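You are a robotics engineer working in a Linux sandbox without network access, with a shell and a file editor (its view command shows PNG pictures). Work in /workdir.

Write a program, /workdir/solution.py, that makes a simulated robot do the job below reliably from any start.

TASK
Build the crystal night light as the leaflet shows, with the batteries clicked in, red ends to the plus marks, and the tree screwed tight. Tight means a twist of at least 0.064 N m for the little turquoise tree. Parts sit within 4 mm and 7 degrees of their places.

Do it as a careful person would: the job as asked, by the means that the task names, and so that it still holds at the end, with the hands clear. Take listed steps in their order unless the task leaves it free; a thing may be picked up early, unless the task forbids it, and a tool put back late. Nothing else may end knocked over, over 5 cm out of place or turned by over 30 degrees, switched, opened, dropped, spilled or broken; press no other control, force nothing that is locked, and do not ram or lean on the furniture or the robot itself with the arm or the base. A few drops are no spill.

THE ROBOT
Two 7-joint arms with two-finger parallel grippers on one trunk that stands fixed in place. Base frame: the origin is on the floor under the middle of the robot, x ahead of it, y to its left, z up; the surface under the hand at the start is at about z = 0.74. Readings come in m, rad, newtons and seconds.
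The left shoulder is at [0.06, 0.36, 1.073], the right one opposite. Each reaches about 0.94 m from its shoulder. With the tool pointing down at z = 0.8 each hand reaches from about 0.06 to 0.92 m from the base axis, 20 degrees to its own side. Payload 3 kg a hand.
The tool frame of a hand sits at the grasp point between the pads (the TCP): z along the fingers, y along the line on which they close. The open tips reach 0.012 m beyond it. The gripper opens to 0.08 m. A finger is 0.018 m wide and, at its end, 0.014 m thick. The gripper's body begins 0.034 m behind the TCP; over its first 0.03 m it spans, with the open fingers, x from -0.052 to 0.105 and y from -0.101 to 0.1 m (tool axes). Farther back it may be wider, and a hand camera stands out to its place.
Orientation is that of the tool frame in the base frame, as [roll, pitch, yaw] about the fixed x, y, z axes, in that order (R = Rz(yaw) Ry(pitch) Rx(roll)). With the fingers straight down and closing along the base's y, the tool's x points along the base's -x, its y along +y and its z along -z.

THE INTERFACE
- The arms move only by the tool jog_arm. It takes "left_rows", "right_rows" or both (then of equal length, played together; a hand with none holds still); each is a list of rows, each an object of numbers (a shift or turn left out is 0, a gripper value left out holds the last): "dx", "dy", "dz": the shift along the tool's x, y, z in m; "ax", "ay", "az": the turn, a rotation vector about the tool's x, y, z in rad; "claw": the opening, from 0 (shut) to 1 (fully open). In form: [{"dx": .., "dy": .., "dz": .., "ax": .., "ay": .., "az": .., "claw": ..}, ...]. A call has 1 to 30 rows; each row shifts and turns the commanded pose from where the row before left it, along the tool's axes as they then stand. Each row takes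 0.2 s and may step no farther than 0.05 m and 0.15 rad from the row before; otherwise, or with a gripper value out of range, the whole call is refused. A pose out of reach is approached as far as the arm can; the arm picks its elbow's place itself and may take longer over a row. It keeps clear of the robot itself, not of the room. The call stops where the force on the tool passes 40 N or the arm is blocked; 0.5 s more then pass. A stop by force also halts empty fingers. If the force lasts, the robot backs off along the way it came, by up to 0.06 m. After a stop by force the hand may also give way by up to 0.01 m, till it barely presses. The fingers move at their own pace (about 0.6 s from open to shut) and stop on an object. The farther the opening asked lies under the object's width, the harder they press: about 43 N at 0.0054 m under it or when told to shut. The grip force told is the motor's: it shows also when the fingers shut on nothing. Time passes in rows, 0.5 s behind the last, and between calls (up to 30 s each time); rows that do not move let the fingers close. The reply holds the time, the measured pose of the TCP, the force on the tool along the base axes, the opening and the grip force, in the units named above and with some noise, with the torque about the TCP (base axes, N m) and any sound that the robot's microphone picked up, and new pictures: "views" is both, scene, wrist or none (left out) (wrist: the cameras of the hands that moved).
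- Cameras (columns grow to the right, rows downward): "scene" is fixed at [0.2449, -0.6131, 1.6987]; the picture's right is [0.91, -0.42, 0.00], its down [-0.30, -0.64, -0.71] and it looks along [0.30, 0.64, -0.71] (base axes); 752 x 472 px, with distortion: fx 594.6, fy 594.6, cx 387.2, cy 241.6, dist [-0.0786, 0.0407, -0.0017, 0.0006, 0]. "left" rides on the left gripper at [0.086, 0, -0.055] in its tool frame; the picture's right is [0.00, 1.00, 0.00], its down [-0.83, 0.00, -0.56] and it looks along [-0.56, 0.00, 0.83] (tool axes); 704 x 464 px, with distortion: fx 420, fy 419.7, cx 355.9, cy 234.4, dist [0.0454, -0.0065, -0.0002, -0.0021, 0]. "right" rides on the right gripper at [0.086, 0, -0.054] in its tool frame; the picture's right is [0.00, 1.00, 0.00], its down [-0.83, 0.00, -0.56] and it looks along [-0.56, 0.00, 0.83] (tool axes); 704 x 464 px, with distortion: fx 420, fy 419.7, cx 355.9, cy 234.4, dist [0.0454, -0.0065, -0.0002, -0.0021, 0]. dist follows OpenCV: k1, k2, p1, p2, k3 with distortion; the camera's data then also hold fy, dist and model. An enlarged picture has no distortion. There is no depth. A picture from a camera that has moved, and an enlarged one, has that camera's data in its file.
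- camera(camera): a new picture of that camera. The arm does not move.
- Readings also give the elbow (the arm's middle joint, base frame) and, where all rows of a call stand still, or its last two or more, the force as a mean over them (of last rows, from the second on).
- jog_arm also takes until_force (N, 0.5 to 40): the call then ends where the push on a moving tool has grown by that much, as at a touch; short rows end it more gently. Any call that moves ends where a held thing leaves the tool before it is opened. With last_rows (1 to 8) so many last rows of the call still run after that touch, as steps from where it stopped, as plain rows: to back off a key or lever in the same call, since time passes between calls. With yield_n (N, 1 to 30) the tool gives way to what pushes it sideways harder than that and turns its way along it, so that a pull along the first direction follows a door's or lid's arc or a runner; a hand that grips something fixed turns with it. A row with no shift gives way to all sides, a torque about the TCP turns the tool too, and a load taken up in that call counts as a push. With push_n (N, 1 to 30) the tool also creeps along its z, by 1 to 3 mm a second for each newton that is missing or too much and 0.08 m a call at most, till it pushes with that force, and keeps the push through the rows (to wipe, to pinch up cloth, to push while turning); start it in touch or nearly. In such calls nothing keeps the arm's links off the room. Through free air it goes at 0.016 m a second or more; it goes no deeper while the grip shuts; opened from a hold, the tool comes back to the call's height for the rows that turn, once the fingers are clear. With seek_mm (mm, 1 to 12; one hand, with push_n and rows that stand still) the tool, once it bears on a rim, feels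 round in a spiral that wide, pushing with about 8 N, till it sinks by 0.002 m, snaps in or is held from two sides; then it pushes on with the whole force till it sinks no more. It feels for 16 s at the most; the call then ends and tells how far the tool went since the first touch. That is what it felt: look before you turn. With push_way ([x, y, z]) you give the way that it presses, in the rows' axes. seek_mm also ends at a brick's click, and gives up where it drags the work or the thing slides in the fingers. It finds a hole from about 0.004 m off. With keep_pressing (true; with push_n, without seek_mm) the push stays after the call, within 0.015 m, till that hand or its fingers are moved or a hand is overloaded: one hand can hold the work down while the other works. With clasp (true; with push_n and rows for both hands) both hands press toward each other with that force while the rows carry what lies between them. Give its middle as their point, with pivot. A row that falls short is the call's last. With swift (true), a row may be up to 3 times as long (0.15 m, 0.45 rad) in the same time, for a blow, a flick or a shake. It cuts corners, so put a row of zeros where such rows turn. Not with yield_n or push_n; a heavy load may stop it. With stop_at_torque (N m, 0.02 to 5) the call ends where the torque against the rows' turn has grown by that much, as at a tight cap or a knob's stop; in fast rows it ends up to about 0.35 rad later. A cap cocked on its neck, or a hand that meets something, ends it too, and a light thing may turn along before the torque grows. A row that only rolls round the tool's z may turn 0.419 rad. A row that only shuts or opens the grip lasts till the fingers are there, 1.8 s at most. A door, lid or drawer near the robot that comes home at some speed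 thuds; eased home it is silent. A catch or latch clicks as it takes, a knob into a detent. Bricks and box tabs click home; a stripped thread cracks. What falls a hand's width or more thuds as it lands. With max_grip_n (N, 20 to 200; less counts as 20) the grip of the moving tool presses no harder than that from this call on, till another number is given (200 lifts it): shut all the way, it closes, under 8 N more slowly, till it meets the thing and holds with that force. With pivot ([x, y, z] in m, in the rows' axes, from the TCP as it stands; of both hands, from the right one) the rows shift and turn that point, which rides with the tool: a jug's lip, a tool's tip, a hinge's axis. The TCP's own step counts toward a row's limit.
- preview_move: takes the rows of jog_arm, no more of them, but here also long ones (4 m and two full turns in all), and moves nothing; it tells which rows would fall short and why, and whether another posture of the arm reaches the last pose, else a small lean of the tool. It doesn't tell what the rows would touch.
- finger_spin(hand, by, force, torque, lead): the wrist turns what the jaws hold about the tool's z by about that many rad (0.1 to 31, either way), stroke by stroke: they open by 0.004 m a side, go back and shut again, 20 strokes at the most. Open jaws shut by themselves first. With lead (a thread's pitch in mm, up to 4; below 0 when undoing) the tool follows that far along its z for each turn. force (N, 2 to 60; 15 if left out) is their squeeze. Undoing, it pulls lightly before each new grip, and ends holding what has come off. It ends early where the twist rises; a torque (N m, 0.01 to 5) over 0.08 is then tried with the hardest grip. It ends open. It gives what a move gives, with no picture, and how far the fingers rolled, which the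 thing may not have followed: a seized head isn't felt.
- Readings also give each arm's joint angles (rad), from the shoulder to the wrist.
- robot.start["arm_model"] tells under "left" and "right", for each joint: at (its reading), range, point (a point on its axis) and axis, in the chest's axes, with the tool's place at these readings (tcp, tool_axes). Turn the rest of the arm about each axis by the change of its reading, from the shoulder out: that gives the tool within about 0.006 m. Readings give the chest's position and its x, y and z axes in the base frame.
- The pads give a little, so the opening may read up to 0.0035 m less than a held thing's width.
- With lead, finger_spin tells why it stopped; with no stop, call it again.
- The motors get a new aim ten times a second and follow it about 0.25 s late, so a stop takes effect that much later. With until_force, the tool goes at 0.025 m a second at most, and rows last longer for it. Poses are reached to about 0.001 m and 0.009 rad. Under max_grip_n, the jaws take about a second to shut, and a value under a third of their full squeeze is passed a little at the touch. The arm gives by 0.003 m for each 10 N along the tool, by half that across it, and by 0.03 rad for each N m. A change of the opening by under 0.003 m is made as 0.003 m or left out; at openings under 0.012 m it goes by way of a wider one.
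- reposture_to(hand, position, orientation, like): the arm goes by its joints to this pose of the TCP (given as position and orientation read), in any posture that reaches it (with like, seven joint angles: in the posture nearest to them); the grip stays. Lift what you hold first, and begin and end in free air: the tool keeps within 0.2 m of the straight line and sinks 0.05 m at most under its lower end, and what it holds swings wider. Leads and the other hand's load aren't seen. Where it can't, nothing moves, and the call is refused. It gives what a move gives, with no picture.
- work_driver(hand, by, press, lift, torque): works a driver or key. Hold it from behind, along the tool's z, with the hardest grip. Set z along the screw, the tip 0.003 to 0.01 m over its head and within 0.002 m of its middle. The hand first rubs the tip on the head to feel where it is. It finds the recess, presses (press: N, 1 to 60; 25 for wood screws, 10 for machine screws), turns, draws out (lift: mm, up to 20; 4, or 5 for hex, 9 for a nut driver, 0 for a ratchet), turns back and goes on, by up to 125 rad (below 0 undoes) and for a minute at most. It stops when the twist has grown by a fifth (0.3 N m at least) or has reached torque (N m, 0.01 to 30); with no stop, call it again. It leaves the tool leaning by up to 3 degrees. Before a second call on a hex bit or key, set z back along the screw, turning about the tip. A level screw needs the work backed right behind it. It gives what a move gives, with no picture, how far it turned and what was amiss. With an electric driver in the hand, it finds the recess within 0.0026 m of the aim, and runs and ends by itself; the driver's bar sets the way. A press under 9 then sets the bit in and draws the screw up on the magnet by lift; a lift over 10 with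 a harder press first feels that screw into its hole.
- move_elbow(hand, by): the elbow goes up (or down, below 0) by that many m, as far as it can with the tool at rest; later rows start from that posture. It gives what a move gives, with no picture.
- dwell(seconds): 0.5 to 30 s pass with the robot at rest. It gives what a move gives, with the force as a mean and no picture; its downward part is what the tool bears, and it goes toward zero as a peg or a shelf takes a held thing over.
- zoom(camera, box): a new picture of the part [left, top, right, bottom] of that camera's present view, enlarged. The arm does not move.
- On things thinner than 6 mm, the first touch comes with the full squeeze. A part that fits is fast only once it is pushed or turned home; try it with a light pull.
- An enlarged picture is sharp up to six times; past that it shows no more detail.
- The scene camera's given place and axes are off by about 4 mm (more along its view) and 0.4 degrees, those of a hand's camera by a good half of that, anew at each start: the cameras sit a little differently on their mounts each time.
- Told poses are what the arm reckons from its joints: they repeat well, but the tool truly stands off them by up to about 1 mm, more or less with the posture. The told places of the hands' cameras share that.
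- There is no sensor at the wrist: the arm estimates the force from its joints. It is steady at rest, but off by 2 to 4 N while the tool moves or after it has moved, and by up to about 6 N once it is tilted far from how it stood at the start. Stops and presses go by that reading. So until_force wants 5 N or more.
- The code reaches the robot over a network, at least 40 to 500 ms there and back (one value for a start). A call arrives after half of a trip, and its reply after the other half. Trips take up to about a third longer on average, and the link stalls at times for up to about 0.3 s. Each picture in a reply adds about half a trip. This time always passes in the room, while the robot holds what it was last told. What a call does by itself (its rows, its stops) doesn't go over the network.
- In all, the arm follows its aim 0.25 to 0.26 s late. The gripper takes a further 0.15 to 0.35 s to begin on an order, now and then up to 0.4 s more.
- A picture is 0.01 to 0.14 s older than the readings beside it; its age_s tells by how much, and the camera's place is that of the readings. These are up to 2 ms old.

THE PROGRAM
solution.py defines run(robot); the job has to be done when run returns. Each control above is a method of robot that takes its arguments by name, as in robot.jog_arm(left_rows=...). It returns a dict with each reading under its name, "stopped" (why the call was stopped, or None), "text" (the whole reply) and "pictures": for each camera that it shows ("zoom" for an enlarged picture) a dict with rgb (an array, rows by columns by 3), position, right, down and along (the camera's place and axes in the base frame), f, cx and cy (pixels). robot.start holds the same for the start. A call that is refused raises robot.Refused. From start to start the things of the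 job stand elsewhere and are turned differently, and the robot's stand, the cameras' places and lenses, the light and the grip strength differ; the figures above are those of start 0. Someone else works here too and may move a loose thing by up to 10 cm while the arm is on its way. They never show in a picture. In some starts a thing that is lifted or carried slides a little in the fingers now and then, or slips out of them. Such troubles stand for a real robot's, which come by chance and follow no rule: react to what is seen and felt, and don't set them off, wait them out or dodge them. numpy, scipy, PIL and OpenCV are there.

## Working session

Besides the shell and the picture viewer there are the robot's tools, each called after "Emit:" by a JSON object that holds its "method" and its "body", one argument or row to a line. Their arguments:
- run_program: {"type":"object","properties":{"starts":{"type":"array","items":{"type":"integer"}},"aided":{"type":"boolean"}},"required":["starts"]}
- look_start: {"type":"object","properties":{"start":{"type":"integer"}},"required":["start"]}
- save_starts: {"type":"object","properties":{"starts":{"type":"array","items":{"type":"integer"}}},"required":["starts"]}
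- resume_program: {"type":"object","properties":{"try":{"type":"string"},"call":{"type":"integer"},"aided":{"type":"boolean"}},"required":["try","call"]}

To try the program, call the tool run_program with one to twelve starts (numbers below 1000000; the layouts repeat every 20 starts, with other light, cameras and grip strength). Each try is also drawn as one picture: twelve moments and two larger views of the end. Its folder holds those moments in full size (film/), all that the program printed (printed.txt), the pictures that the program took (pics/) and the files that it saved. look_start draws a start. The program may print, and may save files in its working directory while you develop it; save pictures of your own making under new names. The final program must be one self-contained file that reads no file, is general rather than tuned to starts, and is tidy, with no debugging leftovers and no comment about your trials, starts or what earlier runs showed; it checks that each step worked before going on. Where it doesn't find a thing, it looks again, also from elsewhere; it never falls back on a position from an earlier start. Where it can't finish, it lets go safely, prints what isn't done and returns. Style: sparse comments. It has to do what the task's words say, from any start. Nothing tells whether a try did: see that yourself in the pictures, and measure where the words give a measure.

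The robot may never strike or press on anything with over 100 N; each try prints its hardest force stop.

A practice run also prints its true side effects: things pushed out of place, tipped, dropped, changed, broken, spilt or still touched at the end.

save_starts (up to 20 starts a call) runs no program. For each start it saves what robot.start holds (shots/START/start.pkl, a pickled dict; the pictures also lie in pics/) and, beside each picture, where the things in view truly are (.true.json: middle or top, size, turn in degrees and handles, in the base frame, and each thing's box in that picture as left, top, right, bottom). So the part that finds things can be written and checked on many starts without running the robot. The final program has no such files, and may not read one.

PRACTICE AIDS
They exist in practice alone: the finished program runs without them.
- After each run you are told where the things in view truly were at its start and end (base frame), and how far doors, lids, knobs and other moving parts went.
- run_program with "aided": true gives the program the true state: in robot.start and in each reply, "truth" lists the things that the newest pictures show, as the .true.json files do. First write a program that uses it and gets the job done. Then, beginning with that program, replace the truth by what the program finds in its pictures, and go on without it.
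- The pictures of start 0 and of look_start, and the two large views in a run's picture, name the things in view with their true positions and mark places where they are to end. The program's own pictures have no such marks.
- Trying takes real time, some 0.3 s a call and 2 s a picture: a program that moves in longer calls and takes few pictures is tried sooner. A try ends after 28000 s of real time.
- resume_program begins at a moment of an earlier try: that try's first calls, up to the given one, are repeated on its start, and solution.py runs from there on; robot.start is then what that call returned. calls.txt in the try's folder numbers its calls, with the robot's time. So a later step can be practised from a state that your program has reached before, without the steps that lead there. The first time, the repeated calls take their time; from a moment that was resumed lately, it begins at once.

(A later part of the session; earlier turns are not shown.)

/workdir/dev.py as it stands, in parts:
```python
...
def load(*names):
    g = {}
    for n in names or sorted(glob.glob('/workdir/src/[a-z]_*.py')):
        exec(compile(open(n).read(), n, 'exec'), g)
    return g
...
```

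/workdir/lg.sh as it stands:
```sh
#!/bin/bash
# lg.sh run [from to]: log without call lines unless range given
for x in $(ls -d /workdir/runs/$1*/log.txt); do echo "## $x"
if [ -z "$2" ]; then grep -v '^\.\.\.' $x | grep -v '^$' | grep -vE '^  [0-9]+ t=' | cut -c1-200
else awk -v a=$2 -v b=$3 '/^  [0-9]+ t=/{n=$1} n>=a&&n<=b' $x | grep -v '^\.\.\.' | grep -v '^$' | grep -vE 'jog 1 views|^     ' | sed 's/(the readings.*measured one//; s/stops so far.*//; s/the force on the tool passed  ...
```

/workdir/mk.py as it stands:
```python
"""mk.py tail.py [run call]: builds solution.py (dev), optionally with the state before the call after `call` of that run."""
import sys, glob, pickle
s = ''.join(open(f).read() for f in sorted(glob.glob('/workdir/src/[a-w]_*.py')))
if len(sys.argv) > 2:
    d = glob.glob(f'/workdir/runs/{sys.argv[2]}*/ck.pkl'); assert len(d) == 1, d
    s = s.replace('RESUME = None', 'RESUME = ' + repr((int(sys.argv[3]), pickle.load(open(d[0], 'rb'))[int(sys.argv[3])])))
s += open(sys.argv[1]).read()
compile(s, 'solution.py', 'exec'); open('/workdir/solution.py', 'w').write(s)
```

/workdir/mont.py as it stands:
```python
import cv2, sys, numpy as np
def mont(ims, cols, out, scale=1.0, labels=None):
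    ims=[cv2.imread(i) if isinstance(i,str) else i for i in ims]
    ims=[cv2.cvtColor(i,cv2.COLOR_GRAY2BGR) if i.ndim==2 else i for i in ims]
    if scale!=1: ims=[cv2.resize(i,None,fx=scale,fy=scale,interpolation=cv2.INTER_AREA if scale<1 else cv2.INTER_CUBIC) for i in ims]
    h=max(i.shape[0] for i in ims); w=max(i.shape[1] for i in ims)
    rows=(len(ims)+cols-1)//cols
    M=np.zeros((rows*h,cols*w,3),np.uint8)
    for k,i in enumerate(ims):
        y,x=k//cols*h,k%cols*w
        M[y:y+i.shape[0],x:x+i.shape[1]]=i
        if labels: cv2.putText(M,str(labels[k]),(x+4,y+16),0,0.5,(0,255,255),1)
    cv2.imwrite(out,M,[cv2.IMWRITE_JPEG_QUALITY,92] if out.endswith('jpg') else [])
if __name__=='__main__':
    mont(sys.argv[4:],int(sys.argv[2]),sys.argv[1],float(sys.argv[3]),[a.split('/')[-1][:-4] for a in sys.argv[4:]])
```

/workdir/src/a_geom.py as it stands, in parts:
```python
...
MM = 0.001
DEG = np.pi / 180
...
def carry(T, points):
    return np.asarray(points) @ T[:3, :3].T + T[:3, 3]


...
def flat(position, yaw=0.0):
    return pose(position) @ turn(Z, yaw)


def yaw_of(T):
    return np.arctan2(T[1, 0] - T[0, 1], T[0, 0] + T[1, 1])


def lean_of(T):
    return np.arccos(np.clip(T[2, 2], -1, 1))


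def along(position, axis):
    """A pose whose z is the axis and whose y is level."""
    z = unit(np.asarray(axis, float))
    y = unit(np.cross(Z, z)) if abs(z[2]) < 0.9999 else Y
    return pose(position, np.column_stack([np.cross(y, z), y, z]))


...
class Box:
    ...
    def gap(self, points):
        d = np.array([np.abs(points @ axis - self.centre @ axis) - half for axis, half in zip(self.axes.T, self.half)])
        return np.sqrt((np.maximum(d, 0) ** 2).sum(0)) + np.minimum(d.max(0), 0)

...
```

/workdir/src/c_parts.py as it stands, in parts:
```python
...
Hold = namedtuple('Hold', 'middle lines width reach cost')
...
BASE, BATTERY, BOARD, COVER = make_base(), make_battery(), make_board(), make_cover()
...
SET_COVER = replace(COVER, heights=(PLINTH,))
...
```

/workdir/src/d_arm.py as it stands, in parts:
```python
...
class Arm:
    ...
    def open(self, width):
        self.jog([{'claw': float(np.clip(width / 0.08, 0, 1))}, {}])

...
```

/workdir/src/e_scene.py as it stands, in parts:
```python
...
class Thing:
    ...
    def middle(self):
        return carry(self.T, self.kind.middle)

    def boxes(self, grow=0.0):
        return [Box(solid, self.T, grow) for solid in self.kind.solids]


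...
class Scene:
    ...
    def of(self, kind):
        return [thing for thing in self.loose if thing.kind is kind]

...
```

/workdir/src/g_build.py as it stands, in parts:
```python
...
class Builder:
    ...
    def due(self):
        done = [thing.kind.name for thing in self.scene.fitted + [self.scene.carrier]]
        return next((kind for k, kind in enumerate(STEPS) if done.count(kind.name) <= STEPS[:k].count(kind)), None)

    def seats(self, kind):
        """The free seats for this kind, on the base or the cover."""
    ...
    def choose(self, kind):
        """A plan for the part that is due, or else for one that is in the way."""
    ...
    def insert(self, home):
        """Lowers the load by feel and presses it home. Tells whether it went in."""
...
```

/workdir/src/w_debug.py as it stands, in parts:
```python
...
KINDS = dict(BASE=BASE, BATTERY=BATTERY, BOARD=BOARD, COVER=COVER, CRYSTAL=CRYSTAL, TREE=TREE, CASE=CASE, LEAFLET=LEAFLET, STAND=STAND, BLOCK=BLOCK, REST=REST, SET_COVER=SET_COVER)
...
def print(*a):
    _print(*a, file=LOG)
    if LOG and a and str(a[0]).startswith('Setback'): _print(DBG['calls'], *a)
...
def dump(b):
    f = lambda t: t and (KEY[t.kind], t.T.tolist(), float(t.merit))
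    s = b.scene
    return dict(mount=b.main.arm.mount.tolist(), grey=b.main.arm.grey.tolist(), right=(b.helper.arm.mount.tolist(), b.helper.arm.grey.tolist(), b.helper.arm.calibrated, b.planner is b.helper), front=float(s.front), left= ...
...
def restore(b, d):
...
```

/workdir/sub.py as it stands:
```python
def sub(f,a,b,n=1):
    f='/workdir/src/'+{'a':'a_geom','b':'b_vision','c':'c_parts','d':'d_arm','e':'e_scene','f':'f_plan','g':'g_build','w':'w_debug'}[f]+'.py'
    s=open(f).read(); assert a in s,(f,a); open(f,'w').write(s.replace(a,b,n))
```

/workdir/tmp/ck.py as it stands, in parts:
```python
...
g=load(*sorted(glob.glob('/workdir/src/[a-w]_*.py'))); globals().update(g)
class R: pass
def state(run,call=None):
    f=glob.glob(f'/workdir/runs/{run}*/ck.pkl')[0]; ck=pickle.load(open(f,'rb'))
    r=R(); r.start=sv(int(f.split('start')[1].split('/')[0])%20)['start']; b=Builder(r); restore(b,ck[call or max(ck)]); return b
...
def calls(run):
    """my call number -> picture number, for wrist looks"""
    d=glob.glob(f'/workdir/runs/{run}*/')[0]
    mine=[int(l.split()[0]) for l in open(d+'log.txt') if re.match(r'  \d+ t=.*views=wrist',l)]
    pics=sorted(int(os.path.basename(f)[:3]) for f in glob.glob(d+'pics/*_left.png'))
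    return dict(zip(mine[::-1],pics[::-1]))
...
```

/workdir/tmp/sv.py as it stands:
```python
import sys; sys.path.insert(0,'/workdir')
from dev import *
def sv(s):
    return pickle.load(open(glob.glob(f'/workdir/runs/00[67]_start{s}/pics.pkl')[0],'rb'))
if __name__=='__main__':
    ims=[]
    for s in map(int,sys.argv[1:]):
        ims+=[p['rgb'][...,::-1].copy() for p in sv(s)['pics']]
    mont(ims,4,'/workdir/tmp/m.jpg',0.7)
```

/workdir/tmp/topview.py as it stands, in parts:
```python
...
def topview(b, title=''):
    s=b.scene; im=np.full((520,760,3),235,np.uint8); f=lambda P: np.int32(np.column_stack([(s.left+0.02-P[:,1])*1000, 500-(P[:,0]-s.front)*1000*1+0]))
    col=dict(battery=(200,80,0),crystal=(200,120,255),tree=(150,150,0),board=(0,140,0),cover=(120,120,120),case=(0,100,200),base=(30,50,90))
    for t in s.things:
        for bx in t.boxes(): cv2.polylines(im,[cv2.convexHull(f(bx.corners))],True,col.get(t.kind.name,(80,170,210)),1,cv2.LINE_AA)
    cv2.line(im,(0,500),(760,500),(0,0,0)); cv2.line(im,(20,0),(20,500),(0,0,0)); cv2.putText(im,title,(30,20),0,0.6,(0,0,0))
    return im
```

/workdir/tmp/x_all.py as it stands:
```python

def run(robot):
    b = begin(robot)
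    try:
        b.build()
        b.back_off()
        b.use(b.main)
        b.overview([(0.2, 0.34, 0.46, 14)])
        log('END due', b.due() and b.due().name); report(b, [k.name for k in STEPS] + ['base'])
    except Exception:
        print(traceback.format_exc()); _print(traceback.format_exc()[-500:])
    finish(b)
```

```bash
cd /workdir && python sm.py 025_start27 | tail -60 | cut -c1-220; ls runs/025_start27 | head -20; ls runs/025_start27/film; cat tmp/ck.py; cat tmp/dry.py
```

```text
## 025_start27
[39] calibration [-0.8 -1.18 1.59 -2.59 -2.82 -0.03 -1.73 -0.82 0. 0. 0. -0.66] [0.79 0.94 0.94 0.87]
41 battery c2.4 l0 w14 h5.0 <snap> h-0.5 S0.92/0.3
70 battery c5.4 l0 w14 h3.5 <snap> h-1.0 S0.89/0.8
98 battery c8.7 l10 w14 h4.2 <snap> h-0.8 E78/134@127 S0.91/1.3
132 board c5.0 l10 w17 load0.88/5.0/3 h-0.5 h-0.6 E84/262@159 S0.92/0.5
164 cover c2.0 l10 w24 load0.94/5.0/1 h-0.3 h-0.5 S0.98/0.3
192 crystal c1.6 l10 w14
196 crystal c1.7 l10 w14 h-0.1 h-0.2 S0.87/0.3
223 crystal c1.7 l0 w14 h-0.2 h-0.2 S0.88/0.8
253 crystal c2.9 l20 w14
256 crystal c2.9 l20 w14 dq0.63@269 <thud>
Setback: the arm was stopped: stopped (left hand): the held thing left the tool; the commanded pose is now the
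279 crystal c3.1 l10 w14
283 crystal c3.0 l10 w14 h0.7 h0.5 E64/225@305 S0.84/0.8
Setback: the hands cannot get at the crystal
Setback: the hands cannot get at the crystal
Setback: the hands cannot get at the crystal
Setback: the hands cannot get at the crystal
Setback: the hands cannot get at the crystal
Setback: the hands cannot get at the crystal
Setback: the hands cannot get at the crystal
Setback: the hands cannot get at the crystal
Setback: the hands cannot get at the crystal
[391] END due crystal
calls.txt
ck.pkl
film
film.png
log.txt
ov_039_0.jpg
ov_039_1.jpg
ov_039_2.jpg
ov_039_3.jpg
ov_041_4.jpg
ov_045_5.jpg
ov_047_6.jpg
ov_053_7.jpg
ov_056_8.jpg
ov_058_9.jpg
ov_066_10.jpg
ov_070_11.jpg
ov_074_12.jpg
ov_076_13.jpg
ov_082_14.jpg
00_0s.png
01_24s.png
02_62s.png
03_94s.png
04_137s.png
05_177s.png
06_246s.png
07_304s.png
08_422s.png
09_521s.png
10_679s.png
11_722s.png
import sys; sys.path.insert(0,'/workdir'); sys.path.insert(0,'/workdir/tmp')
from sv import *
import os
g=load(*sorted(glob.glob('/workdir/src/[a-w]_*.py'))); globals().update(g)
class R: pass
def state(run,call=None):
    f=glob.glob(f'/workdir/runs/{run}*/ck.pkl')[0]; ck=pickle.load(open(f,'rb'))
    r=R(); r.start=sv(int(f.split('start')[1].split('/')[0])%20)['start']; b=Builder(r); restore(b,ck[call or max(ck)]); return b
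def pic(run,n):
    f=glob.glob(f'/workdir/runs/{run}*/pics/{n:03d}_left.png')[0]; d=json.load(open(f[:-3]+'json')); d['rgb']=cv2.imread(f)[...,::-1]; return d
def calls(run):
    """my call number -> picture number, for wrist looks"""
    d=glob.glob(f'/workdir/runs/{run}*/')[0]
    mine=[int(l.split()[0]) for l in open(d+'log.txt') if re.match(r'  \d+ t=.*views=wrist',l)]
    pics=sorted(int(os.path.basename(f)[:3]) for f in glob.glob(d+'pics/*_left.png'))
    return dict(zip(mine[::-1],pics[::-1]))
def view(run,call,b,over=False):
    d=glob.glob(f'/workdir/runs/{run}*/')[0]
    line=[l for l in open(d+'log.txt') if l.startswith(f'  {call} t=')][0]
    p=pic(run,calls(run)[call]); C=pose(p['position'],Rotation.from_matrix(np.column_stack([p['right'],p['down'],p['along']])).as_matrix())
    T=C@inv(CAMERA); T[:3,3]=np.array(re.search(r'p=\[(.*?)\]',line)[1].split(),float)*MM
    w=float(re.search(r' w=([\d.]+)',line)[1])*MM
    v=View(p,T,b.arm.mount,[Box(s,T,2*MM) for s in finger_solids(w)]); v.balance(b.arm.grey)
    if over:
        s=b.scene; px=v.project(grid(range(50,400,8),range(-600,-30,8),[0])+(s.front,s.left,s.table)); px=px[v.frames(px)&pick_pixels(v.clear,px)]
        v.balance(np.median(pick_pixels(v.rgb,px),0))
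    return v
"""dry.py parity trials [layouts]: virtual builds. k=0 as found; k>0 one random displacement; k>=10 random layout"""
import sys; sys.path.insert(0,'/workdir/tmp')
from ck import *
_print=g["_print"]; g["log"]=lambda *a:None
class Dry(Builder):
    def put(self,q): self.arm.q=q; self.arm.T=self.arm.chain.tools(q[None])[0]
    def travel(self,q):
        self.aim=q
        try: self.planner.route(q,self.load)
        except Stuck: pickle.dump((dump(self),self.arm.q,q,self.arm.width),open(f"way_{n}_{k}.pkl","wb")); raise
        self.put(q)
    def overview(self,st):
        s=self.scene; c=np.array([s.front,s.left,s.table]); a,y,h,p=st[0]
        if not self.visit([camera_over(*c+(a+d,-y,h),p-150*min(d,0)) for d in (0,0.04,-0.04,-0.08,-0.12)]): self.out+=' novisit'
    def glance(self): self.overview([(0.19,0.34,0.5,6)])
    def calibrate(self,v):
        base=self.scene.carrier; n=0
        for distance, yaw, lean in ((0.17, 0, -22), (0.15, 70, 0), (0.15, -70, 0), (0.24, 0, 20)):
            n+=self.visit([pose(base.middle) @ turn(Z, yaw * k * DEG) @ turn(Y, lean * k * DEG) @ DOWN @ pose(-CAMERA[:3, 3] - (distance + d) * CAMERA[:3, 2]) for d in (0, 0.06) for k in (1, 0.7, 0.4)])
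        self.arm.calibrated=True; self.out+=f' cal{n}'
    def survey(self,e=0): self.glance()
    def back_off(self): pass
    def take(self,plan):
        thing=plan.thing; self.use(plan.planner); self.travel(plan.posture); self.n+=1
        if self.n==self.when:
            s=self.scene
            if rng.random()<0.3: thing=s.carrier
            for _ in range(300):
                a=rng.random()*6.28; d=0.04+0.06*rng.random(); T=shift(d*np.cos(a),d*np.sin(a))@pose(thing.middle)@turn(Z,rng.normal(0,0.3))@pose(-thing.middle)@thing.T
                if free(s,thing,T) and not s.propped(thing) or thing is s.carrier and free(s,thing,T):
                    if thing is s.carrier: s.move_carrier(T)
                    else: thing.T=T
                    self.out+=f' [{thing.kind.name[:3]} moved {(thing.middle[:2]*1000).round()}]'; self.use(self.main); self.glance(); return self.take(self.choose(self.due()))
            thing=plan.thing
        self.out+=f' {thing.kind.name[:3]}{plan.cost:.0f}'+'R'*(self.planner is self.helper)
        self.arm.width=self.load_width=plan.width; self.load=Thing(thing.kind,inv(plan.grasp)); self.scene.loose.remove(thing)
        self.put(self.arm.chain.solve(raised(thing.T@plan.grasp,0.04)[None],self.arm.q[None],True)[0][0])
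    def set_down(self,goal):
        self.scene.loose.append(Thing(self.load.kind,goal)); self.load=None; self.out+='*'
    def install(self,seat):
        t=Thing(self.load.kind,seat); T=backed(seat@inv(self.load.T),HOVER); self.load=None; s=self.scene
        self.put(self.arm.chain.solve(T[None],self.arm.q[None],True)[0][0])
        if t.kind is COVER: t,s.carrier=s.carrier,Thing(SET_COVER,seat)
        s.fitted.append(t)
def free(s,thing,T):
    P=carry(T,thing.kind.skin)
    bx=[b for t in s.things if t is not thing and not (thing is s.carrier and t in s.fitted) for b in t.boxes()]
    return P[:,0].min()>s.front+0.005 and P[:,1].max()<s.left-0.01 and min(b.gap(P).min() for b in bx)>0.003
D=[pickle.load(open(f'/workdir/tmp/scene{n}.pkl','rb')) for n in range(20)]
def shuffle(s):
    dx=rng.choice([0.22,0.22,0.27,0.32,0.37])-s.front; dy=rng.choice([0.535,0.585,0.635])-s.left
    for t in s.things: t.T=shift(dx,dy)@t.T
    s.front+=dx; s.left+=dy
    todo=sorted([t for t in s.loose if t.kind.holds],key=lambda t:-len(t.kind.skin)); s.loose=[t for t in s.loose if not t.kind.holds]
    for t in [s.carrier]+todo:
        for _ in range(500):
            d=D[rng.integers(20)]; c=[x for x in d['loose']+[d['carrier']] if KINDS[x[0]] is t.kind]; T=np.array(c[rng.integers(len(c))][1])
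            if t.kind is BATTERY: T=along((T[0,3],T[1,3],0.74716),X)
            T=shift(s.front-d['front']+rng.normal(0,0.015),s.left-d['left']+rng.normal(0,0.015))@T
            m=pose(carry(T,t.kind.middle)); T=m@turn(Z,rng.random()*6.28)@inv(m)@T
            if free(s,t,T): break
        t.T=T
        if t is not s.carrier: s.loose.append(t)
g['HELP']=float(os.environ.get('HELP',g['HELP']))
g['report']=lambda *a:None; g['MOST']=2; g['MOVES']=22
for n in (map(int,sys.argv[3:]) if sys.argv[3:] else range(int(sys.argv[1]),20,2)):
  for k in eval(sys.argv[2]):
    rng=np.random.default_rng(100*n+k)
    r=R(); r.start=sv(n)['start']; r.Refused=KeyError; b=Dry(r); restore(b,D[n])
    a=b.helper.arm; a.q=a.parked; a.T=a.chain.tools(a.q[None])[0]
    if k>=10: shuffle(b.scene)
    b.n=0; b.out=''; b.when=rng.integers(1,13) if k%10 else -1; t=time.time()
    g['print']=lambda *a: setattr(b,'out',b.out+' <'+' '.join(map(str,a[1:]))+'>')
    b.build()
    _print(n,k,'FAIL' if b.due() else 'ok',f'{time.time()-t:.0f}s',b.out,flush=True)
    if b.due():
        from topview import topview
        cv2.imwrite(f'/workdir/tmp/fail_{n}_{k}.png',topview(b,f'{n} {k} {b.due().name} front {b.scene.front:.2f}')); pickle.dump(dump(b),open(f'/workdir/tmp/fail_{n}_{k}.pkl','wb'))
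```

```bash
cd /workdir/tmp && cat > t10.py <<'E'
from ck import *
import builtins
b=state('025_start27',309)
for t in b.scene.things: builtins.print(t.kind.name, round(t.merit,2), (t.middle/MM).round(1), 'yaw', round(yaw_of(t.T)/DEG), 'lean', round(lean_of(t.T)/DEG), t.T[:3,2].round(2))
from topview import topview
cv2.imwrite('/workdir/tmp/top.png', topview(b,'27'))
E
python t10.py; cd ..; W=200 ./lg.sh 025_start27 266 282; ls runs/025_start27/ov_3[01]*; cat tmp/topview.py
```

```text
leaflet 0.76 [740.7 182.9 854. ] yaw -7 lean 20 [ 0.3 -0.   0.9]
leaflet 0.41 [ 719.1 -329.2  854. ] yaw 0 lean 20 [ 0.3 -0.   0.9]
stand 0.68 [ 407.5 -162.7  772. ] yaw 0 lean 0 [0. 0. 1.]
block 0.78 [455.8 100.4 748.5] yaw 0 lean 0 [0. 0. 1.]
rest 0.79 [325.9 125.2 748. ] yaw 0 lean 0 [ 0. -0.  1.]
crystal 0.84 [510.1  64.2 746.9] yaw 158 lean 90 [0.4 0.9 0. ]
tree 0.86 [556.  156.7 760.9] yaw 8 lean 75 [1.  0.1 0.2]
case 0.82 [663.4 484.5 822. ] yaw 81 lean 0 [0. 0. 1.]
cover 1.0 [369.5 262.9 793.3] yaw -9 lean 0 [ 0. -0.  1.]
battery 1.0 [369.2 263.  770.9] yaw 81 lean 90 [0.2 1.  0. ]
battery 1.0 [398.9 258.2 770.9] yaw 91 lean 90 [ 0.2  1.  -0. ]
battery 1.0 [339.6 267.7 770.9] yaw 71 lean 90 [ 0.2  1.  -0. ]
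board 1.0 [369.2 263.  787.5] yaw 81 lean 0 [0. 0. 1.]
base 0.63 [369.2 263.  764. ] yaw 81 lean 0 [0. 0. 1.]
crystal 1.0 [396.9 225.1 817.8] yaw 21 lean 0 [0. 0. 1.]
crystal 1.0 [407.3 290.2 817.8] yaw 141 lean 0 [0. 0. 1.]
crystal 1.0 [331.7 235.5 817.8] yaw 21 lean 0 [0. 0. 1.]
## /workdir/runs/025_start27/log.txt
  266 t=494.3 jog L2  p=[512.2  15.7 805.9] F=[-0.8 -0.7 -2.8] w=13.3 g=26    
  267 t=495.2 jog L1 views=wrist p=[512.2  15.6 806.1] F=[-0.8 -0.7 -2.6] w=13.3 g=26    
[267] load crystal 0.85 [ 0.13  0.19 -0.06 -0.35 -0.09 -0.6 ] 
  268 t=497.0 rep L0  p=[512.1  15.8 866.8] F=[-0.3 -0.7 -3.1] w=13.3 g=26  q=0.44,0.42,0.14,2.06,0.39,0.82,0.99 way=0.13  
  269 t=498.4 rep L0  p=[488.4  65.1 872. ] F=[-0.2  2.3 -1. ] w=0.0 g=19 dq=0.63 q=0.40,0.31,0.14,2.21,0.38,0.80,0.87 way=0.15 stopped: the held thing left the tool; the commanded pose is now the mea
Setback: the arm was stopped: stopped (left hand): the held thing left the tool; the commanded pose is now the measured one
  270 t=500.6 rep L0  p=[ 458.5  -15.1 1069.1] F=[ 0.8  0.3 -2.1] w=0.0 g=19  q=0.60,0.26,0.05,1.71,0.29,1.60,0.59 way=0.81  
  271 t=501.6 jog L1 views=wrist p=[ 458.6  -15.  1068.7] F=[ 0.8  0.2 -1.9] w=0.0 g=19    
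  272 t=503.6 rep L0  p=[ 598.7   45.2 1069.5] F=[ 1.6  0.5 -1.9] w=0.0 g=19  q=0.46,0.59,-0.01,1.20,0.23,1.83,0.45 way=0.51  
  273 t=504.6 jog L1 views=wrist p=[ 598.5   45.  1069.5] F=[ 1.5  0.8 -2.2] w=0.0 g=19    
  274 t=507.2 rep L0  p=[ 637.6  363.4 1074. ] F=[ 0.9  0.7 -3.3] w=0.0 g=19  q=0.01,0.37,-0.01,1.51,0.00,1.69,-0.01 way=0.46  
  275 t=508.9 jog L1 views=wrist p=[ 637.7  365.  1074. ] F=[ 1.1  0.4 -2.9] w=0.0 g=19    
  276 t=511.1 rep L0  p=[ 458.2  324.8 1069.3] F=[ 1.1  0.3 -2.9] w=0.0 g=19  q=0.05,-0.11,0.02,2.15,0.04,1.62,0.07 way=0.65  
  277 t=512.1 jog L1 views=wrist p=[ 458.7  324.9 1069.2] F=[ 0.7  0.1 -2.9] w=0.0 g=19    
  278 t=516.1 rep L0  p=[ 461.4  294.8 1151.5] F=[ 0.5  0.3 -2.5] w=0.0 g=19  q=0.07,-0.15,0.05,1.99,0.07,1.79,0.12 way=0.17  
  279 t=517.1 jog L1 views=wrist p=[ 461.6  294.9 1151. ] F=[ 0.9  0.2 -2.1] w=0.0 g=18    
[279] glance False
[279] == take crystal 3.1 [585.84 295.   758.75] lean 10 0.013900000000000001 0.029900000000000003
  280 t=519.7 rep L0  p=[555.8 290.9 988.4] F=[ 0.2 -0.1 -2.7] w=0.0 g=18  q=0.07,0.14,0.05,2.06,0.05,1.27,0.15 way=0.52  
  281 t=521.4 rep L0  p=[591.9 295.5 826.5] F=[-0.7  0.4 -0.7] w=0.0 g=19  q=0.08,0.43,0.04,2.14,0.03,0.74,0.18 way=0.53  
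  282 t=522.9 jog L2  p=[592.1 295.8 826.2] F=[-0.9 -0.7 -1.7] w=30.0 g=0    
runs/025_start27/ov_306_66.jpg
runs/025_start27/ov_309_67.jpg
runs/025_start27/ov_319_68.jpg
import cv2, numpy as np
def topview(b, title=''):
    s=b.scene; im=np.full((520,760,3),235,np.uint8); f=lambda P: np.int32(np.column_stack([(s.left+0.02-P[:,1])*1000, 500-(P[:,0]-s.front)*1000*1+0]))
    col=dict(battery=(200,80,0),crystal=(200,120,255),tree=(150,150,0),board=(0,140,0),cover=(120,120,120),case=(0,100,200),base=(30,50,90))
    for t in s.things:
        for bx in t.boxes(): cv2.polylines(im,[cv2.convexHull(f(bx.corners))],True,col.get(t.kind.name,(80,170,210)),1,cv2.LINE_AA)
    cv2.line(im,(0,500),(760,500),(0,0,0)); cv2.line(im,(20,0),(20,500),(0,0,0)); cv2.putText(im,title,(30,20),0,0.6,(0,0,0))
    return im
```

```bash
cd /workdir && ls runs/025_start27/pics | tail -40 | head -30 | tr '\n' ' '; python - <<'E'
import sys; sys.path.insert(0,'/workdir/tmp')
from ck import *
import builtins
c=calls('025_start27'); builtins.print({k:v for k,v in c.items() if 305<k<330})
fs=[glob.glob(f'/workdir/runs/025_start27/pics/{c[k]:03d}_left.png')[0] for k in sorted(c) if 305<k<320][:4]
os.system('python mont.py tmp/m.png 2 1 '+' '.join(fs))
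E
```

```text
401_left.json 401_left.png 403_left.json 403_left.png 405_left.json 405_left.png 407_left.json 407_left.png 409_left.json 409_left.png 411_left.json 411_left.png 413_left.json 413_left.png 415_left.json 415_left.png 418_left.json 418_left.png 420_left.json 420_left.png 422_left.json 422_left.png 424_left.json 424_left.png 426_left.json 426_left.png 428_left.json 428_left.png 430_left.json 430_left.png {329: 375, 327: 373, 325: 371, 323: 369, 321: 367, 319: 365, 317: 363, 315: 360, 313: 358, 311: 356, 309: 354, 306: 351}
```

View /workdir/tmp/m.png

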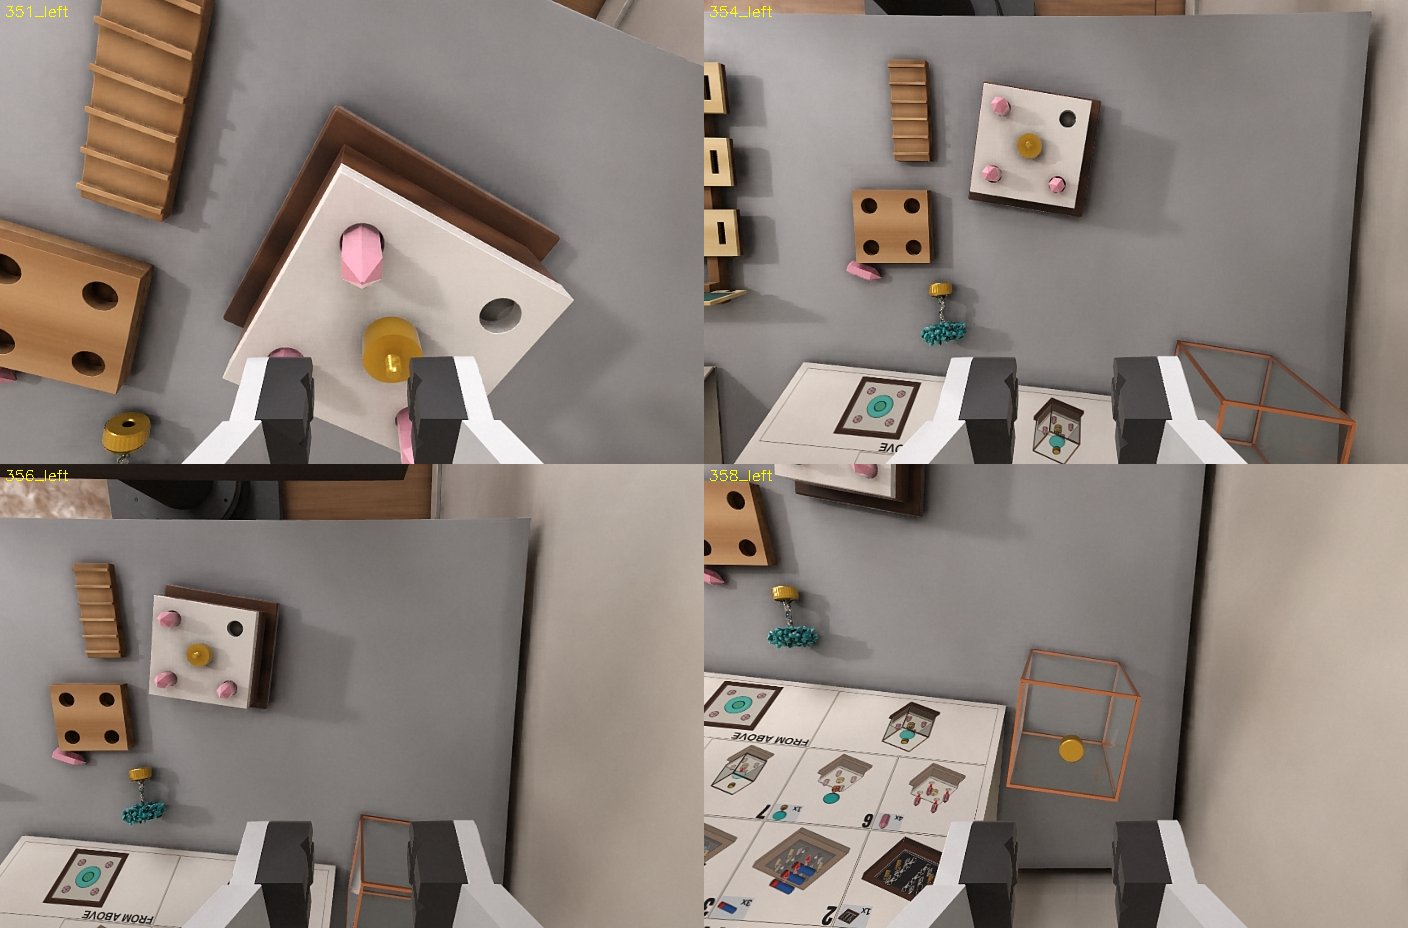

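```bash
cd /workdir && cat > tmp/ed39.py <<'E'
import sys; sys.path.insert(0,'/workdir')
from sub import sub
sub('c', """             Hold((0, 0, 23), lines[1::2], 13.9, 4, 3)]
""", """             Hold((0, 0, 23), lines[1::2], 13.9, 4, 3), Hold((0, 0, 5), [X], 16, 6, 4), Hold((0, 0, 27), [X], 16, 6, 5)]
    holds += [Hold((x, 0, 18.7), [Z], 37.4, 6, 4 + abs(x) / 4) for x in (0, -4, 4)]
""")
E
python tmp/ed39.py; cd tmp; cat > t11.py <<'E'
"""t11.py kind n: drop a part against something, see whether a plan exists"""
from ck import *
import builtins
g['log']=lambda *a:None
D=[pickle.load(open(f'/workdir/tmp/scene{n}.pkl','rb')) for n in range(20)]
from topview import topview
name=sys.argv[1]; kind=KINDS[name]; bad=0
def advance(b,kind,rng):
    s=b.scene
    while b.due() is not kind or (kind.count>1 and len(s.of(kind))>1 and rng.random()<0.6):
        k=b.due(); t=s.of(k)[0]; s.loose.remove(t); t=Thing(k,b.seats(k)[0])
        if k is COVER: t,s.carrier=s.carrier,Thing(SET_COVER,t.T)
        s.fitted.append(t)
for k in range(int(sys.argv[2]),int(sys.argv[3])):
    n=k%20; rng=np.random.default_rng(k)
    r=R(); r.start=sv(n)['start']; r.Refused=KeyError; b=Builder(r); restore(b,D[n]); s=b.scene
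    advance(b,kind,rng)
    t=s.of(kind)[0]; others=s.of(kind)[1:]
    for o in others: s.loose.remove(o)
    home=t.middle.copy()
    bx=[x for o in s.things if o is not t for x in o.boxes()]
    rest=kind.rests[min(1,len(kind.rests)-1)]
    for _ in range(5000):
        c=home+rng.random()*(s.carrier.middle-home)+rng.normal(0,0.05,3); c[2]=s.table
        T=flat(c,rng.random()*6.28)@rest; P=carry(T,kind.skin); gap=min(x.gap(P).min() for x in bx)
        if -0.0005<gap<0.003 and P[:,0].min()>s.front: break
    t.T=along(T[:3,3],T[:3,2]) if kind.is_round else T
    t0=time.time()
    try:
        p=b.choose(kind); out=f'{p.thing.kind.name} c{p.cost:.1f} w{p.width/MM:.0f} {p.planner.arm.hand} rise{p.errand.rise/MM:.0f}'
    except Trouble as e:
        out='FAIL'; bad+=1; cv2.imwrite(f'drop_{name}_{k}.png',topview(b,f'{k}')); pickle.dump(dump(b),open(f'drop_{name}_{k}.pkl','wb'))
    builtins.print(k,out,f'{time.time()-t0:.0f}s',end=' | ',flush=True)
builtins.print('\nbad',bad)
E
(python t11.py CRYSTAL 0 40 > o1.txt &  python t11.py CRYSTAL 40 80 > o2.txt; wait); cat o1.txt o2.txt
```

```text
0 FAIL 2s | 1 crystal c6.5 w16 left rise45 3s | 2 crystal c4.4 w16 left rise45 1s | 3 crystal c6.0 w16 left rise45 2s | 4 crystal c12.4 w16 left rise42 0s | 5 FAIL 1s | 6 crystal c11.0 w37 left rise45 1s | 7 tree c1.1 w50 left rise45 4s | 8 crystal c5.3 w37 left rise45 4s | 9 FAIL 1s | 10 crystal c6.3 w37 left rise45 3s | 11 case c0.6 w23 left rise45 2s | 12 crystal c9.1 w37 left rise45 1s | 13 FAIL 1s | 14 crystal c9.2 w37 left rise45 1s | 15 crystal c6.2 w16 left rise45 4s | 16 crystal c13.0 w16 left rise42 0s | 17 crystal c8.1 w37 left rise45 3s | 18 crystal c3.8 w16 left rise45 2s | 19 FAIL 2s | 20 tree c4.6 w50 left rise45 7s | 21 crystal c3.8 w16 left rise45 1s | 22 FAIL 2s |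 23 FAIL 1s | 24 FAIL 1s | 25 FAIL 1s | 26 crystal c3.5 w16 left rise45 1s | 27 tree c1.2 w50 left rise45 4s | 28 crystal c9.6 w16 left rise45 1s | 29 FAIL 1s | 30 FAIL 1s | 31 crystal c3.7 w16 left rise45 1s | 32 FAIL 2s | 33 crystal c7.8 w37 left rise45 4s | 34 case c0.8 w23 left rise45 4s | 35 FAIL 1s | 36 crystal c9.3 w37 left rise45 1s | 37 tree c9.6 w50 right rise45 2s | 38 crystal c9.1 w37 left rise45 1s | 39 FAIL 1s | 
bad 14
40 crystal c5.2 w16 left rise45 1s | 41 crystal c8.8 w37 left rise45 1s | 42 case c0.4 w23 left rise45 2s | 43 FAIL 1s | 44 crystal c9.5 w37 left rise45 1s | 45 crystal c10.1 w16 left rise45 1s | 46 crystal c5.2 w37 left rise45 3s | 47 crystal c7.3 w16 left rise45 3s | 48 crystal c9.5 w16 left rise42 0s | 49 crystal c10.8 w16 left rise42 0s | 50 crystal c10.9 w16 left rise42 1s | 51 FAIL 1s | 52 crystal c10.8 w37 left rise45 1s | 53 crystal c4.0 w16 left rise45 2s | 54 crystal c10.6 w16 left rise45 1s | 55 crystal c8.7 w37 left rise45 2s | 56 crystal c7.9 w37 left rise45 5s | 57 FAIL 1s | 58 crystal c5.4 w37 left rise45 3s | 59 FAIL 1s | 60 tree c4.5 w50 left rise45 3s | 61 FAIL 1s | 62 crystal c5.7 w16 left rise45 1s | 63 crystal c3.2 w16 left rise45 1s | 64 crystal c6.9 w37 left rise45 2s | 65 crystal c8.8 w37 left rise45 1s | 66 crystal c3.6 w16 left rise45 1s | 67 crystal c8.6 w37 left rise45 1s | 68 crystal c9.3 w37 left rise45 1s | 69 FAIL 1s | 70 FAIL 1s | 71 crystal c10.8 w16 left rise42 0s | 72 crystal c11.7 w16 left rise45 2s | 73 crystal c8.7 w16 left rise45 1s | 74 crystal c4.7 w16 left rise45 2s | 75 crystal c10.4 w16 left rise45 1s | 76 crystal c7.1 w16 left rise45 1s | 77 crystal c10.1 w16 left rise42 0s | 78 crystal c9.7 w16 left rise42 0s | 79 crystal c3.5 w16 left rise45 2s | 
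bad 7
```

```bash
cd /workdir/tmp && python ../mont.py m.png 4 0.55 $(ls drop_CRYSTAL_*.png | head -16)
```

```text
(no output)
```

View /workdir/tmp/m.png

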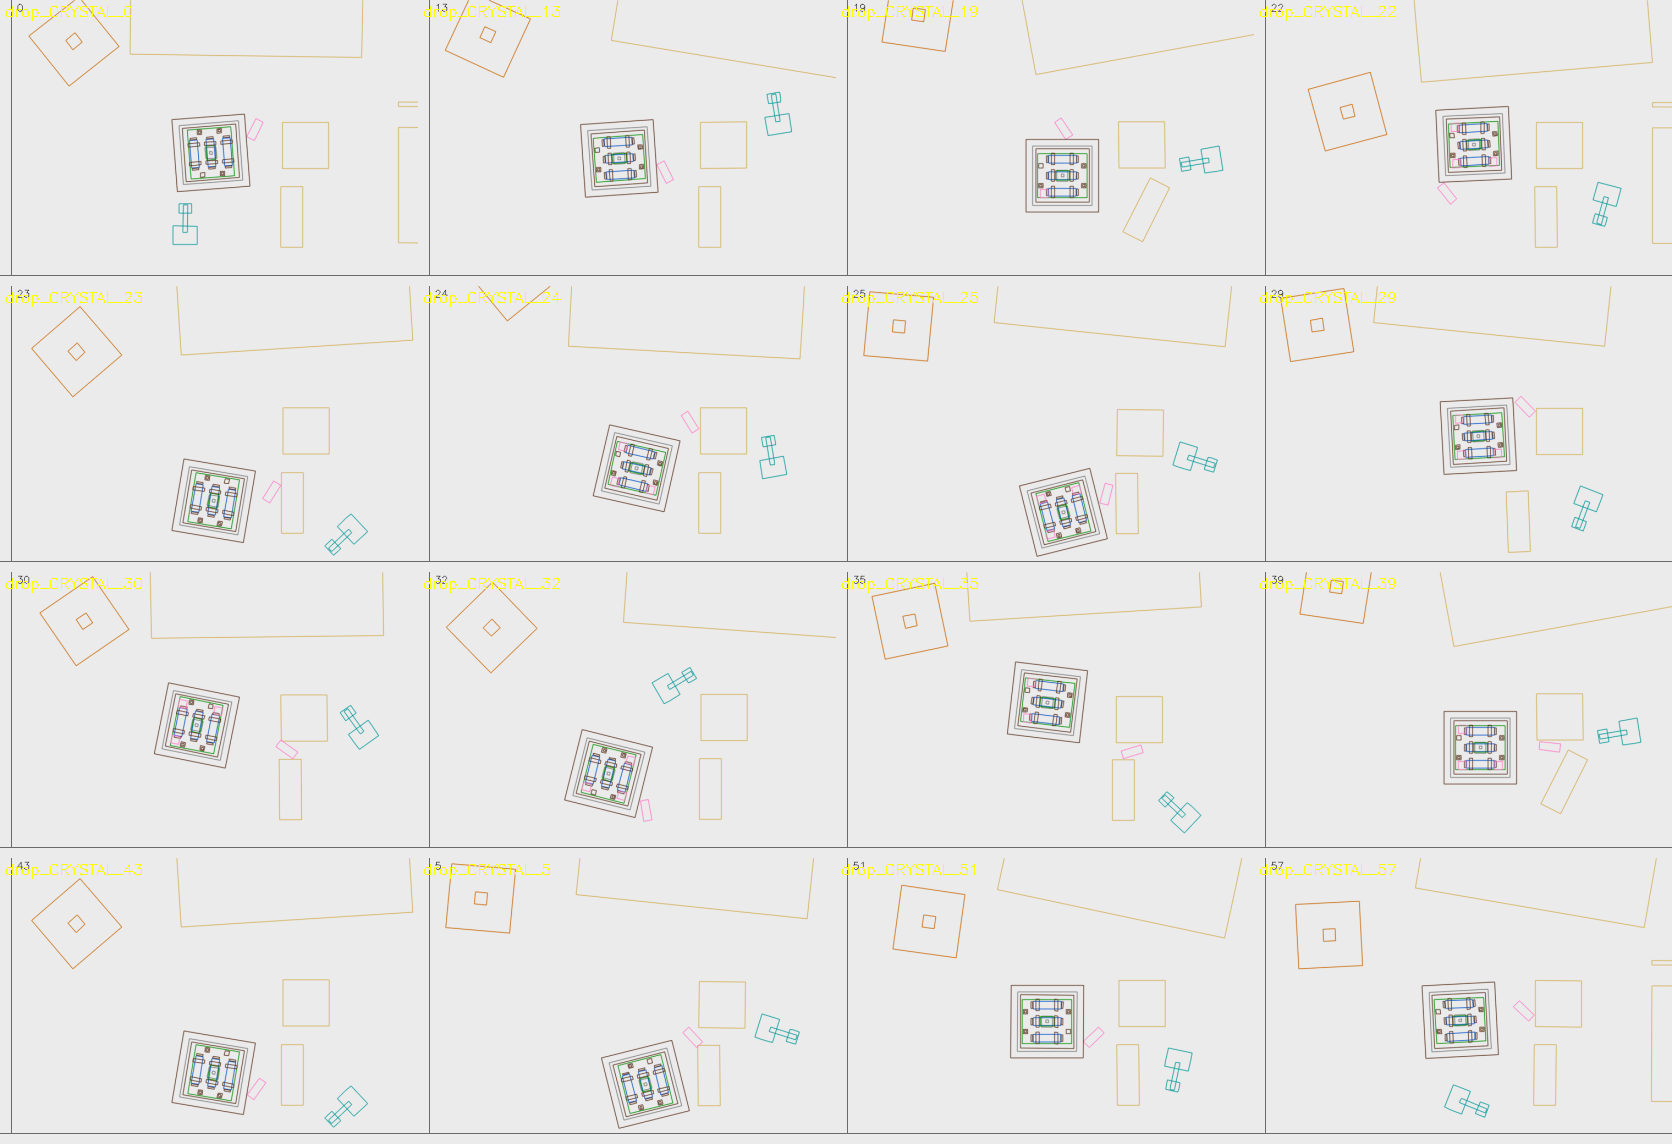

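```bash
cd /workdir && sed -n '306,312p' runs/025_start27/calls.txt | cut -c1-150; grep -c REFUSED runs/025_start27/log.txt; python mk.py tmp/x_all.py 025_start27 307
```

```text
306 562.5 s jog_arm
307 564.6 s reposture_to
308 566.4 s reposture_to
309 567.4 s jog_arm
310 570.3 s reposture_to
311 572.0 s jog_arm
312 574.1 s reposture_to
0
```

Emit:
{"method": "resume_program", "body": {
  "try": "025_start27",
  "call": 307,
  "aided": true
}}

```text
start 27: the program ran to its end; ended at 1098 s after 224 calls; force stops 0; side effects: none; picture: runs/026_start27/film.png
truly, at the start (base frame, m): weighted lamp base middle [0.369, 0.263, 0.764], turned 81.0 degrees; green lamp board middle [0.298, 0.421, 0.746], turned -100.0 degrees; lamp cover middle [0.428, 0.459, 0.775], turned 5.0 degrees; rose quartz crystal middle [0.587, 0.294, 0.759], turned -75.0 degrees; rose quartz crystal middle [0.486, 0.275, 0.759], turned -97.0 degrees; rose quartz crystal middle [0.51, 0.014, 0.759], turned 71.0 degrees; rose quartz crystal middle [0.471, 0.016, 0.759], turned -79.0 degrees; clear case middle [0.664, 0.484, 0.822], turned 171.0 degrees; blue battery middle [0.365, 0.076, 0.747], turned 152.0 degrees; blue battery middle [0.484, 0.217, 0.747], turned 115.0 degrees; blue battery middle [0.317, 0.397, 0.749], turned -98.0 degrees; little turquoise tree middle [0.557, 0.156, 0.761], turned 123.0 degrees; leaflet middle [0.742, 0.181, 0.873], turned -97.0 degrees; green sign middle [0.531, -0.165, 0.779], turned -90.0 degrees; crystal block middle [0.456, 0.1, 0.748], turned -90.0 degrees; stand shelf middle [0.462, -0.165, 0.758], turned -90.0 degrees
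truly, at the end (base frame, m): weighted lamp base middle [0.37, 0.263, 0.764], turned 81.0 degrees; lamp cover middle [0.37, 0.263, 0.793], turned -9.0 degrees; rose quartz crystal middle [0.333, 0.235, 0.818], turned -68.0 degrees; rose quartz crystal middle [0.397, 0.226, 0.818], turned -128.0 degrees; rose quartz crystal middle [0.342, 0.301, 0.818], turned -128.0 degrees; rose quartz crystal middle [0.407, 0.291, 0.818], turned -8.0 degrees; clear case middle [0.369, 0.263, 0.84], turned 172.0 degrees; little turquoise tree middle [0.37, 0.263, 0.855], turned 71.0 degrees; stepped side middle [0.433, -0.551, 0.85], turned -90.0 degrees; stepped side middle [0.433, -0.599, 0.85], turned -90.0 degrees; slotted block middle [0.434, -0.575, 0.75], turned -90.0 degrees; purple amethyst tree middle [0.401, -0.665, 0.772], turned -90.0 degrees; walnut stand base middle [0.433, -0.4, 0.749], turned -90.0 degrees; leaflet middle [0.742, 0.181, 0.873], turned -97.0 degrees; crystal block middle [0.456, 0.1, 0.748], turned -90.0 degrees; leaflet middle [0.72, -0.33, 0.873], turned -90.0 degrees
```

```bash
cd /workdir; python sm.py 026 | cut -c1-200; grep -E "^\[|Setback" runs/026_start27/log.txt | head -60 | cut -c1-160
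```

```text
## 026_start27
309 crystal c5.2 l0 w37
332 crystal c9.6 l32 w16 h0.3 h-0.2 S0.77/0.4
362 tree c1.1 l0 w50 insp0.58 insp0.59
387 tree c1.0 l0 w50 insp0.58 load0.86/5.0/5 insp0.59
416 tree c4.2 l42 w50
444 tree c2.5 l0 w50 h4.6 h4.7 rolled18.8T S0.72/1.3
501 case c2.1 l0 w23 h-0.3 h-0.4 S0.94/0.1
[531] END due None
[309] glance False
[309] == take crystal 5.2 [510.1   64.22 746.93] lean 0 0.0374 0.0534
[313] inspect crystal False [0.75] [-0.5   0.41  0.   -0.    0.    0.47]
[315] inspect crystal False [0.85] [-0.28 -0.64  0.    0.    0.    0.04]
[321] load crystal 0.94 [-0.02  0.65  0.92 -0.04 -1.58 -0.52] 
[323] load crystal 0.94 [ 0.01  0.07 -0.03  0.02  0.03 -0.06] 
[329] inspect crystal False [0.8] [0.27 0.13 0.   0.   0.   0.27]
[332] glance False
[332] == take crystal 9.6 [400.27  -2.87 746.93] lean 32 0.016 0.032
[337] inspect crystal False [0.64] [ 0.81 -0.8   0.   -0.   -0.   -0.05]
[339] inspect crystal False [0.6] [ 0.06 -0.02  0.    0.    0.   -0.25]
[345] load crystal 0.83 [-0.14  0.22  1.46  0.02  0.76 -0.71] 
[350] load crystal 0.86 [-0.59 -0.04  0.56 -0.02 -0.49  0.28] 
[350] carrier 0.95 [-0.11  0.03  0.    0.    0.   -0.11]
[352] load crystal 0.86 [ 0.1  -0.01 -0.11 -0.01  0.27  0.16] 
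[352] carrier 0.94 [-0.14 -0.29  0.    0.    0.    0.03]
[355] height [-0.04  0.56  0.33]
[356] height [ 0.36  0.46 -0.17]
[360] seated crystal 0.77 [ 0.23  0.33  0.    0.    0.   -0.1 ]
[362] glance False
[362] == take tree 1.1 [556.02 156.69 760.93] lean 0 0.05 0.066
[366] inspect tree False [0.58] [-0.42 -1.06  0.    0.   -0.   -0.79]
[369] inspect tree False [0.62] [ 1.47  0.25  0.    0.   -0.    0.35]
[375] load tree 0.77 [ 0.22 -0.01  0.89  0.01  0.04  0.02] 
[378] load tree 0.76 [-0.18  0.15  0.46 -0.01  0.32 -0.16] 
[384] inspect tree False [0.59] [ 1.59 -5.41  0.   -0.    0.   -2.38]
[387] glance False
[387] == take tree 1.0 [473.59 399.59 760.93] lean 0 0.05 0.066
[391] inspect tree False [0.61] [-0.09  0.22  0.   -0.    0.    0.08]
[393] inspect tree False [0.58] [ 1.15  0.54 -0.   -0.    0.   -0.06]
[399] load tree 0.86 [-0.16  0.16  4.98 -0.02  4.67 -0.01] (0.006, np.float64(0.20943951023931956))
[405] load tree 0.77 [ 0.18  0.11 -0.44 -0.01 -0.31 -0.17] 
[411] inspect tree False [0.59] [-0.55  1.25  0.   -0.    0.   -0.21]
[416] glance False
[416] == take tree 4.2 [471.45 478.25 760.93] lean 42 0.05 0.066
[421] inspect tree False [0.68] [ 0.1   0.14  0.    0.   -0.    0.08]
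[423] inspect tree False [0.73] [ 0.03  0.    0.   -0.    0.   -0.02]
[429] load tree 0.84 [ 1.06 -0.04 -0.22  0.07 -2.06 -0.41] 
[433] load tree 0.82 [ 0.28  0.02 -0.19  0.   -0.44 -0.07] 
[439] inspect tree False [0.65] [  1.5    0.69   0.     0.     0.   120.  ]
[444] glance False
[444] == take tree 2.5 [413.5  441.69 774.  ] lean 0 0.05 0.066
[449] inspect tree False [0.69] [0.15 0.26 0.   0.   0.   0.  ]
[451] inspect tree False [0.68] [-0.07 -0.1   0.    0.    0.    0.  ]
[457] load tree 0.89 [ 0.61  0.14  0.4   0.04 -0.94 -0.03] 
[460] load tree 0.86 [ 0.58  0.07 -0.43  0.04 -0.34 -0.02] 
[460] carrier 0.97 [0.72 0.89 0.   0.   0.   0.08]
[462] load tree 0.74 [ 0.83  0.28 -0.39  0.03  0.33  0.17] (0.012, np.float64(0.4537856055185257))
[462] carrier 0.97 [ 0.08 -0.06  0.    0.    0.    0.01]
[465] height [0.32 0.83 4.56]
[466] height [0.22 0.63 4.66]
[466] upright [ 1.78  0.39  2.42 -0.09 -0.8  -0.  ]
[493] rolled 18.766000000000005 the twist at the wrist rose to the torque asked for
[497] seated tree 0.72 [ -1.15  -0.61  -0.     0.     0.   -20.93]
[501] glance False
[501] == take case 2.1 [663.39 484.54 822.  ] lean 0 0.0232 0.0392
[504] inspect case False [0.76] [ 0.61 -0.42  0.    0.    0.    0.26]
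[508] inspect case False [0.77] [-0.02 -0.01  0.    0.    0.   -0.08]
[514] load case 0.95 [-0.03  0.09  0.47 -0.01 -0.04 -0.03] 
[518] load case 0.91 [-0.   -0.    0.04  0.   -0.13 -0.04] 
```

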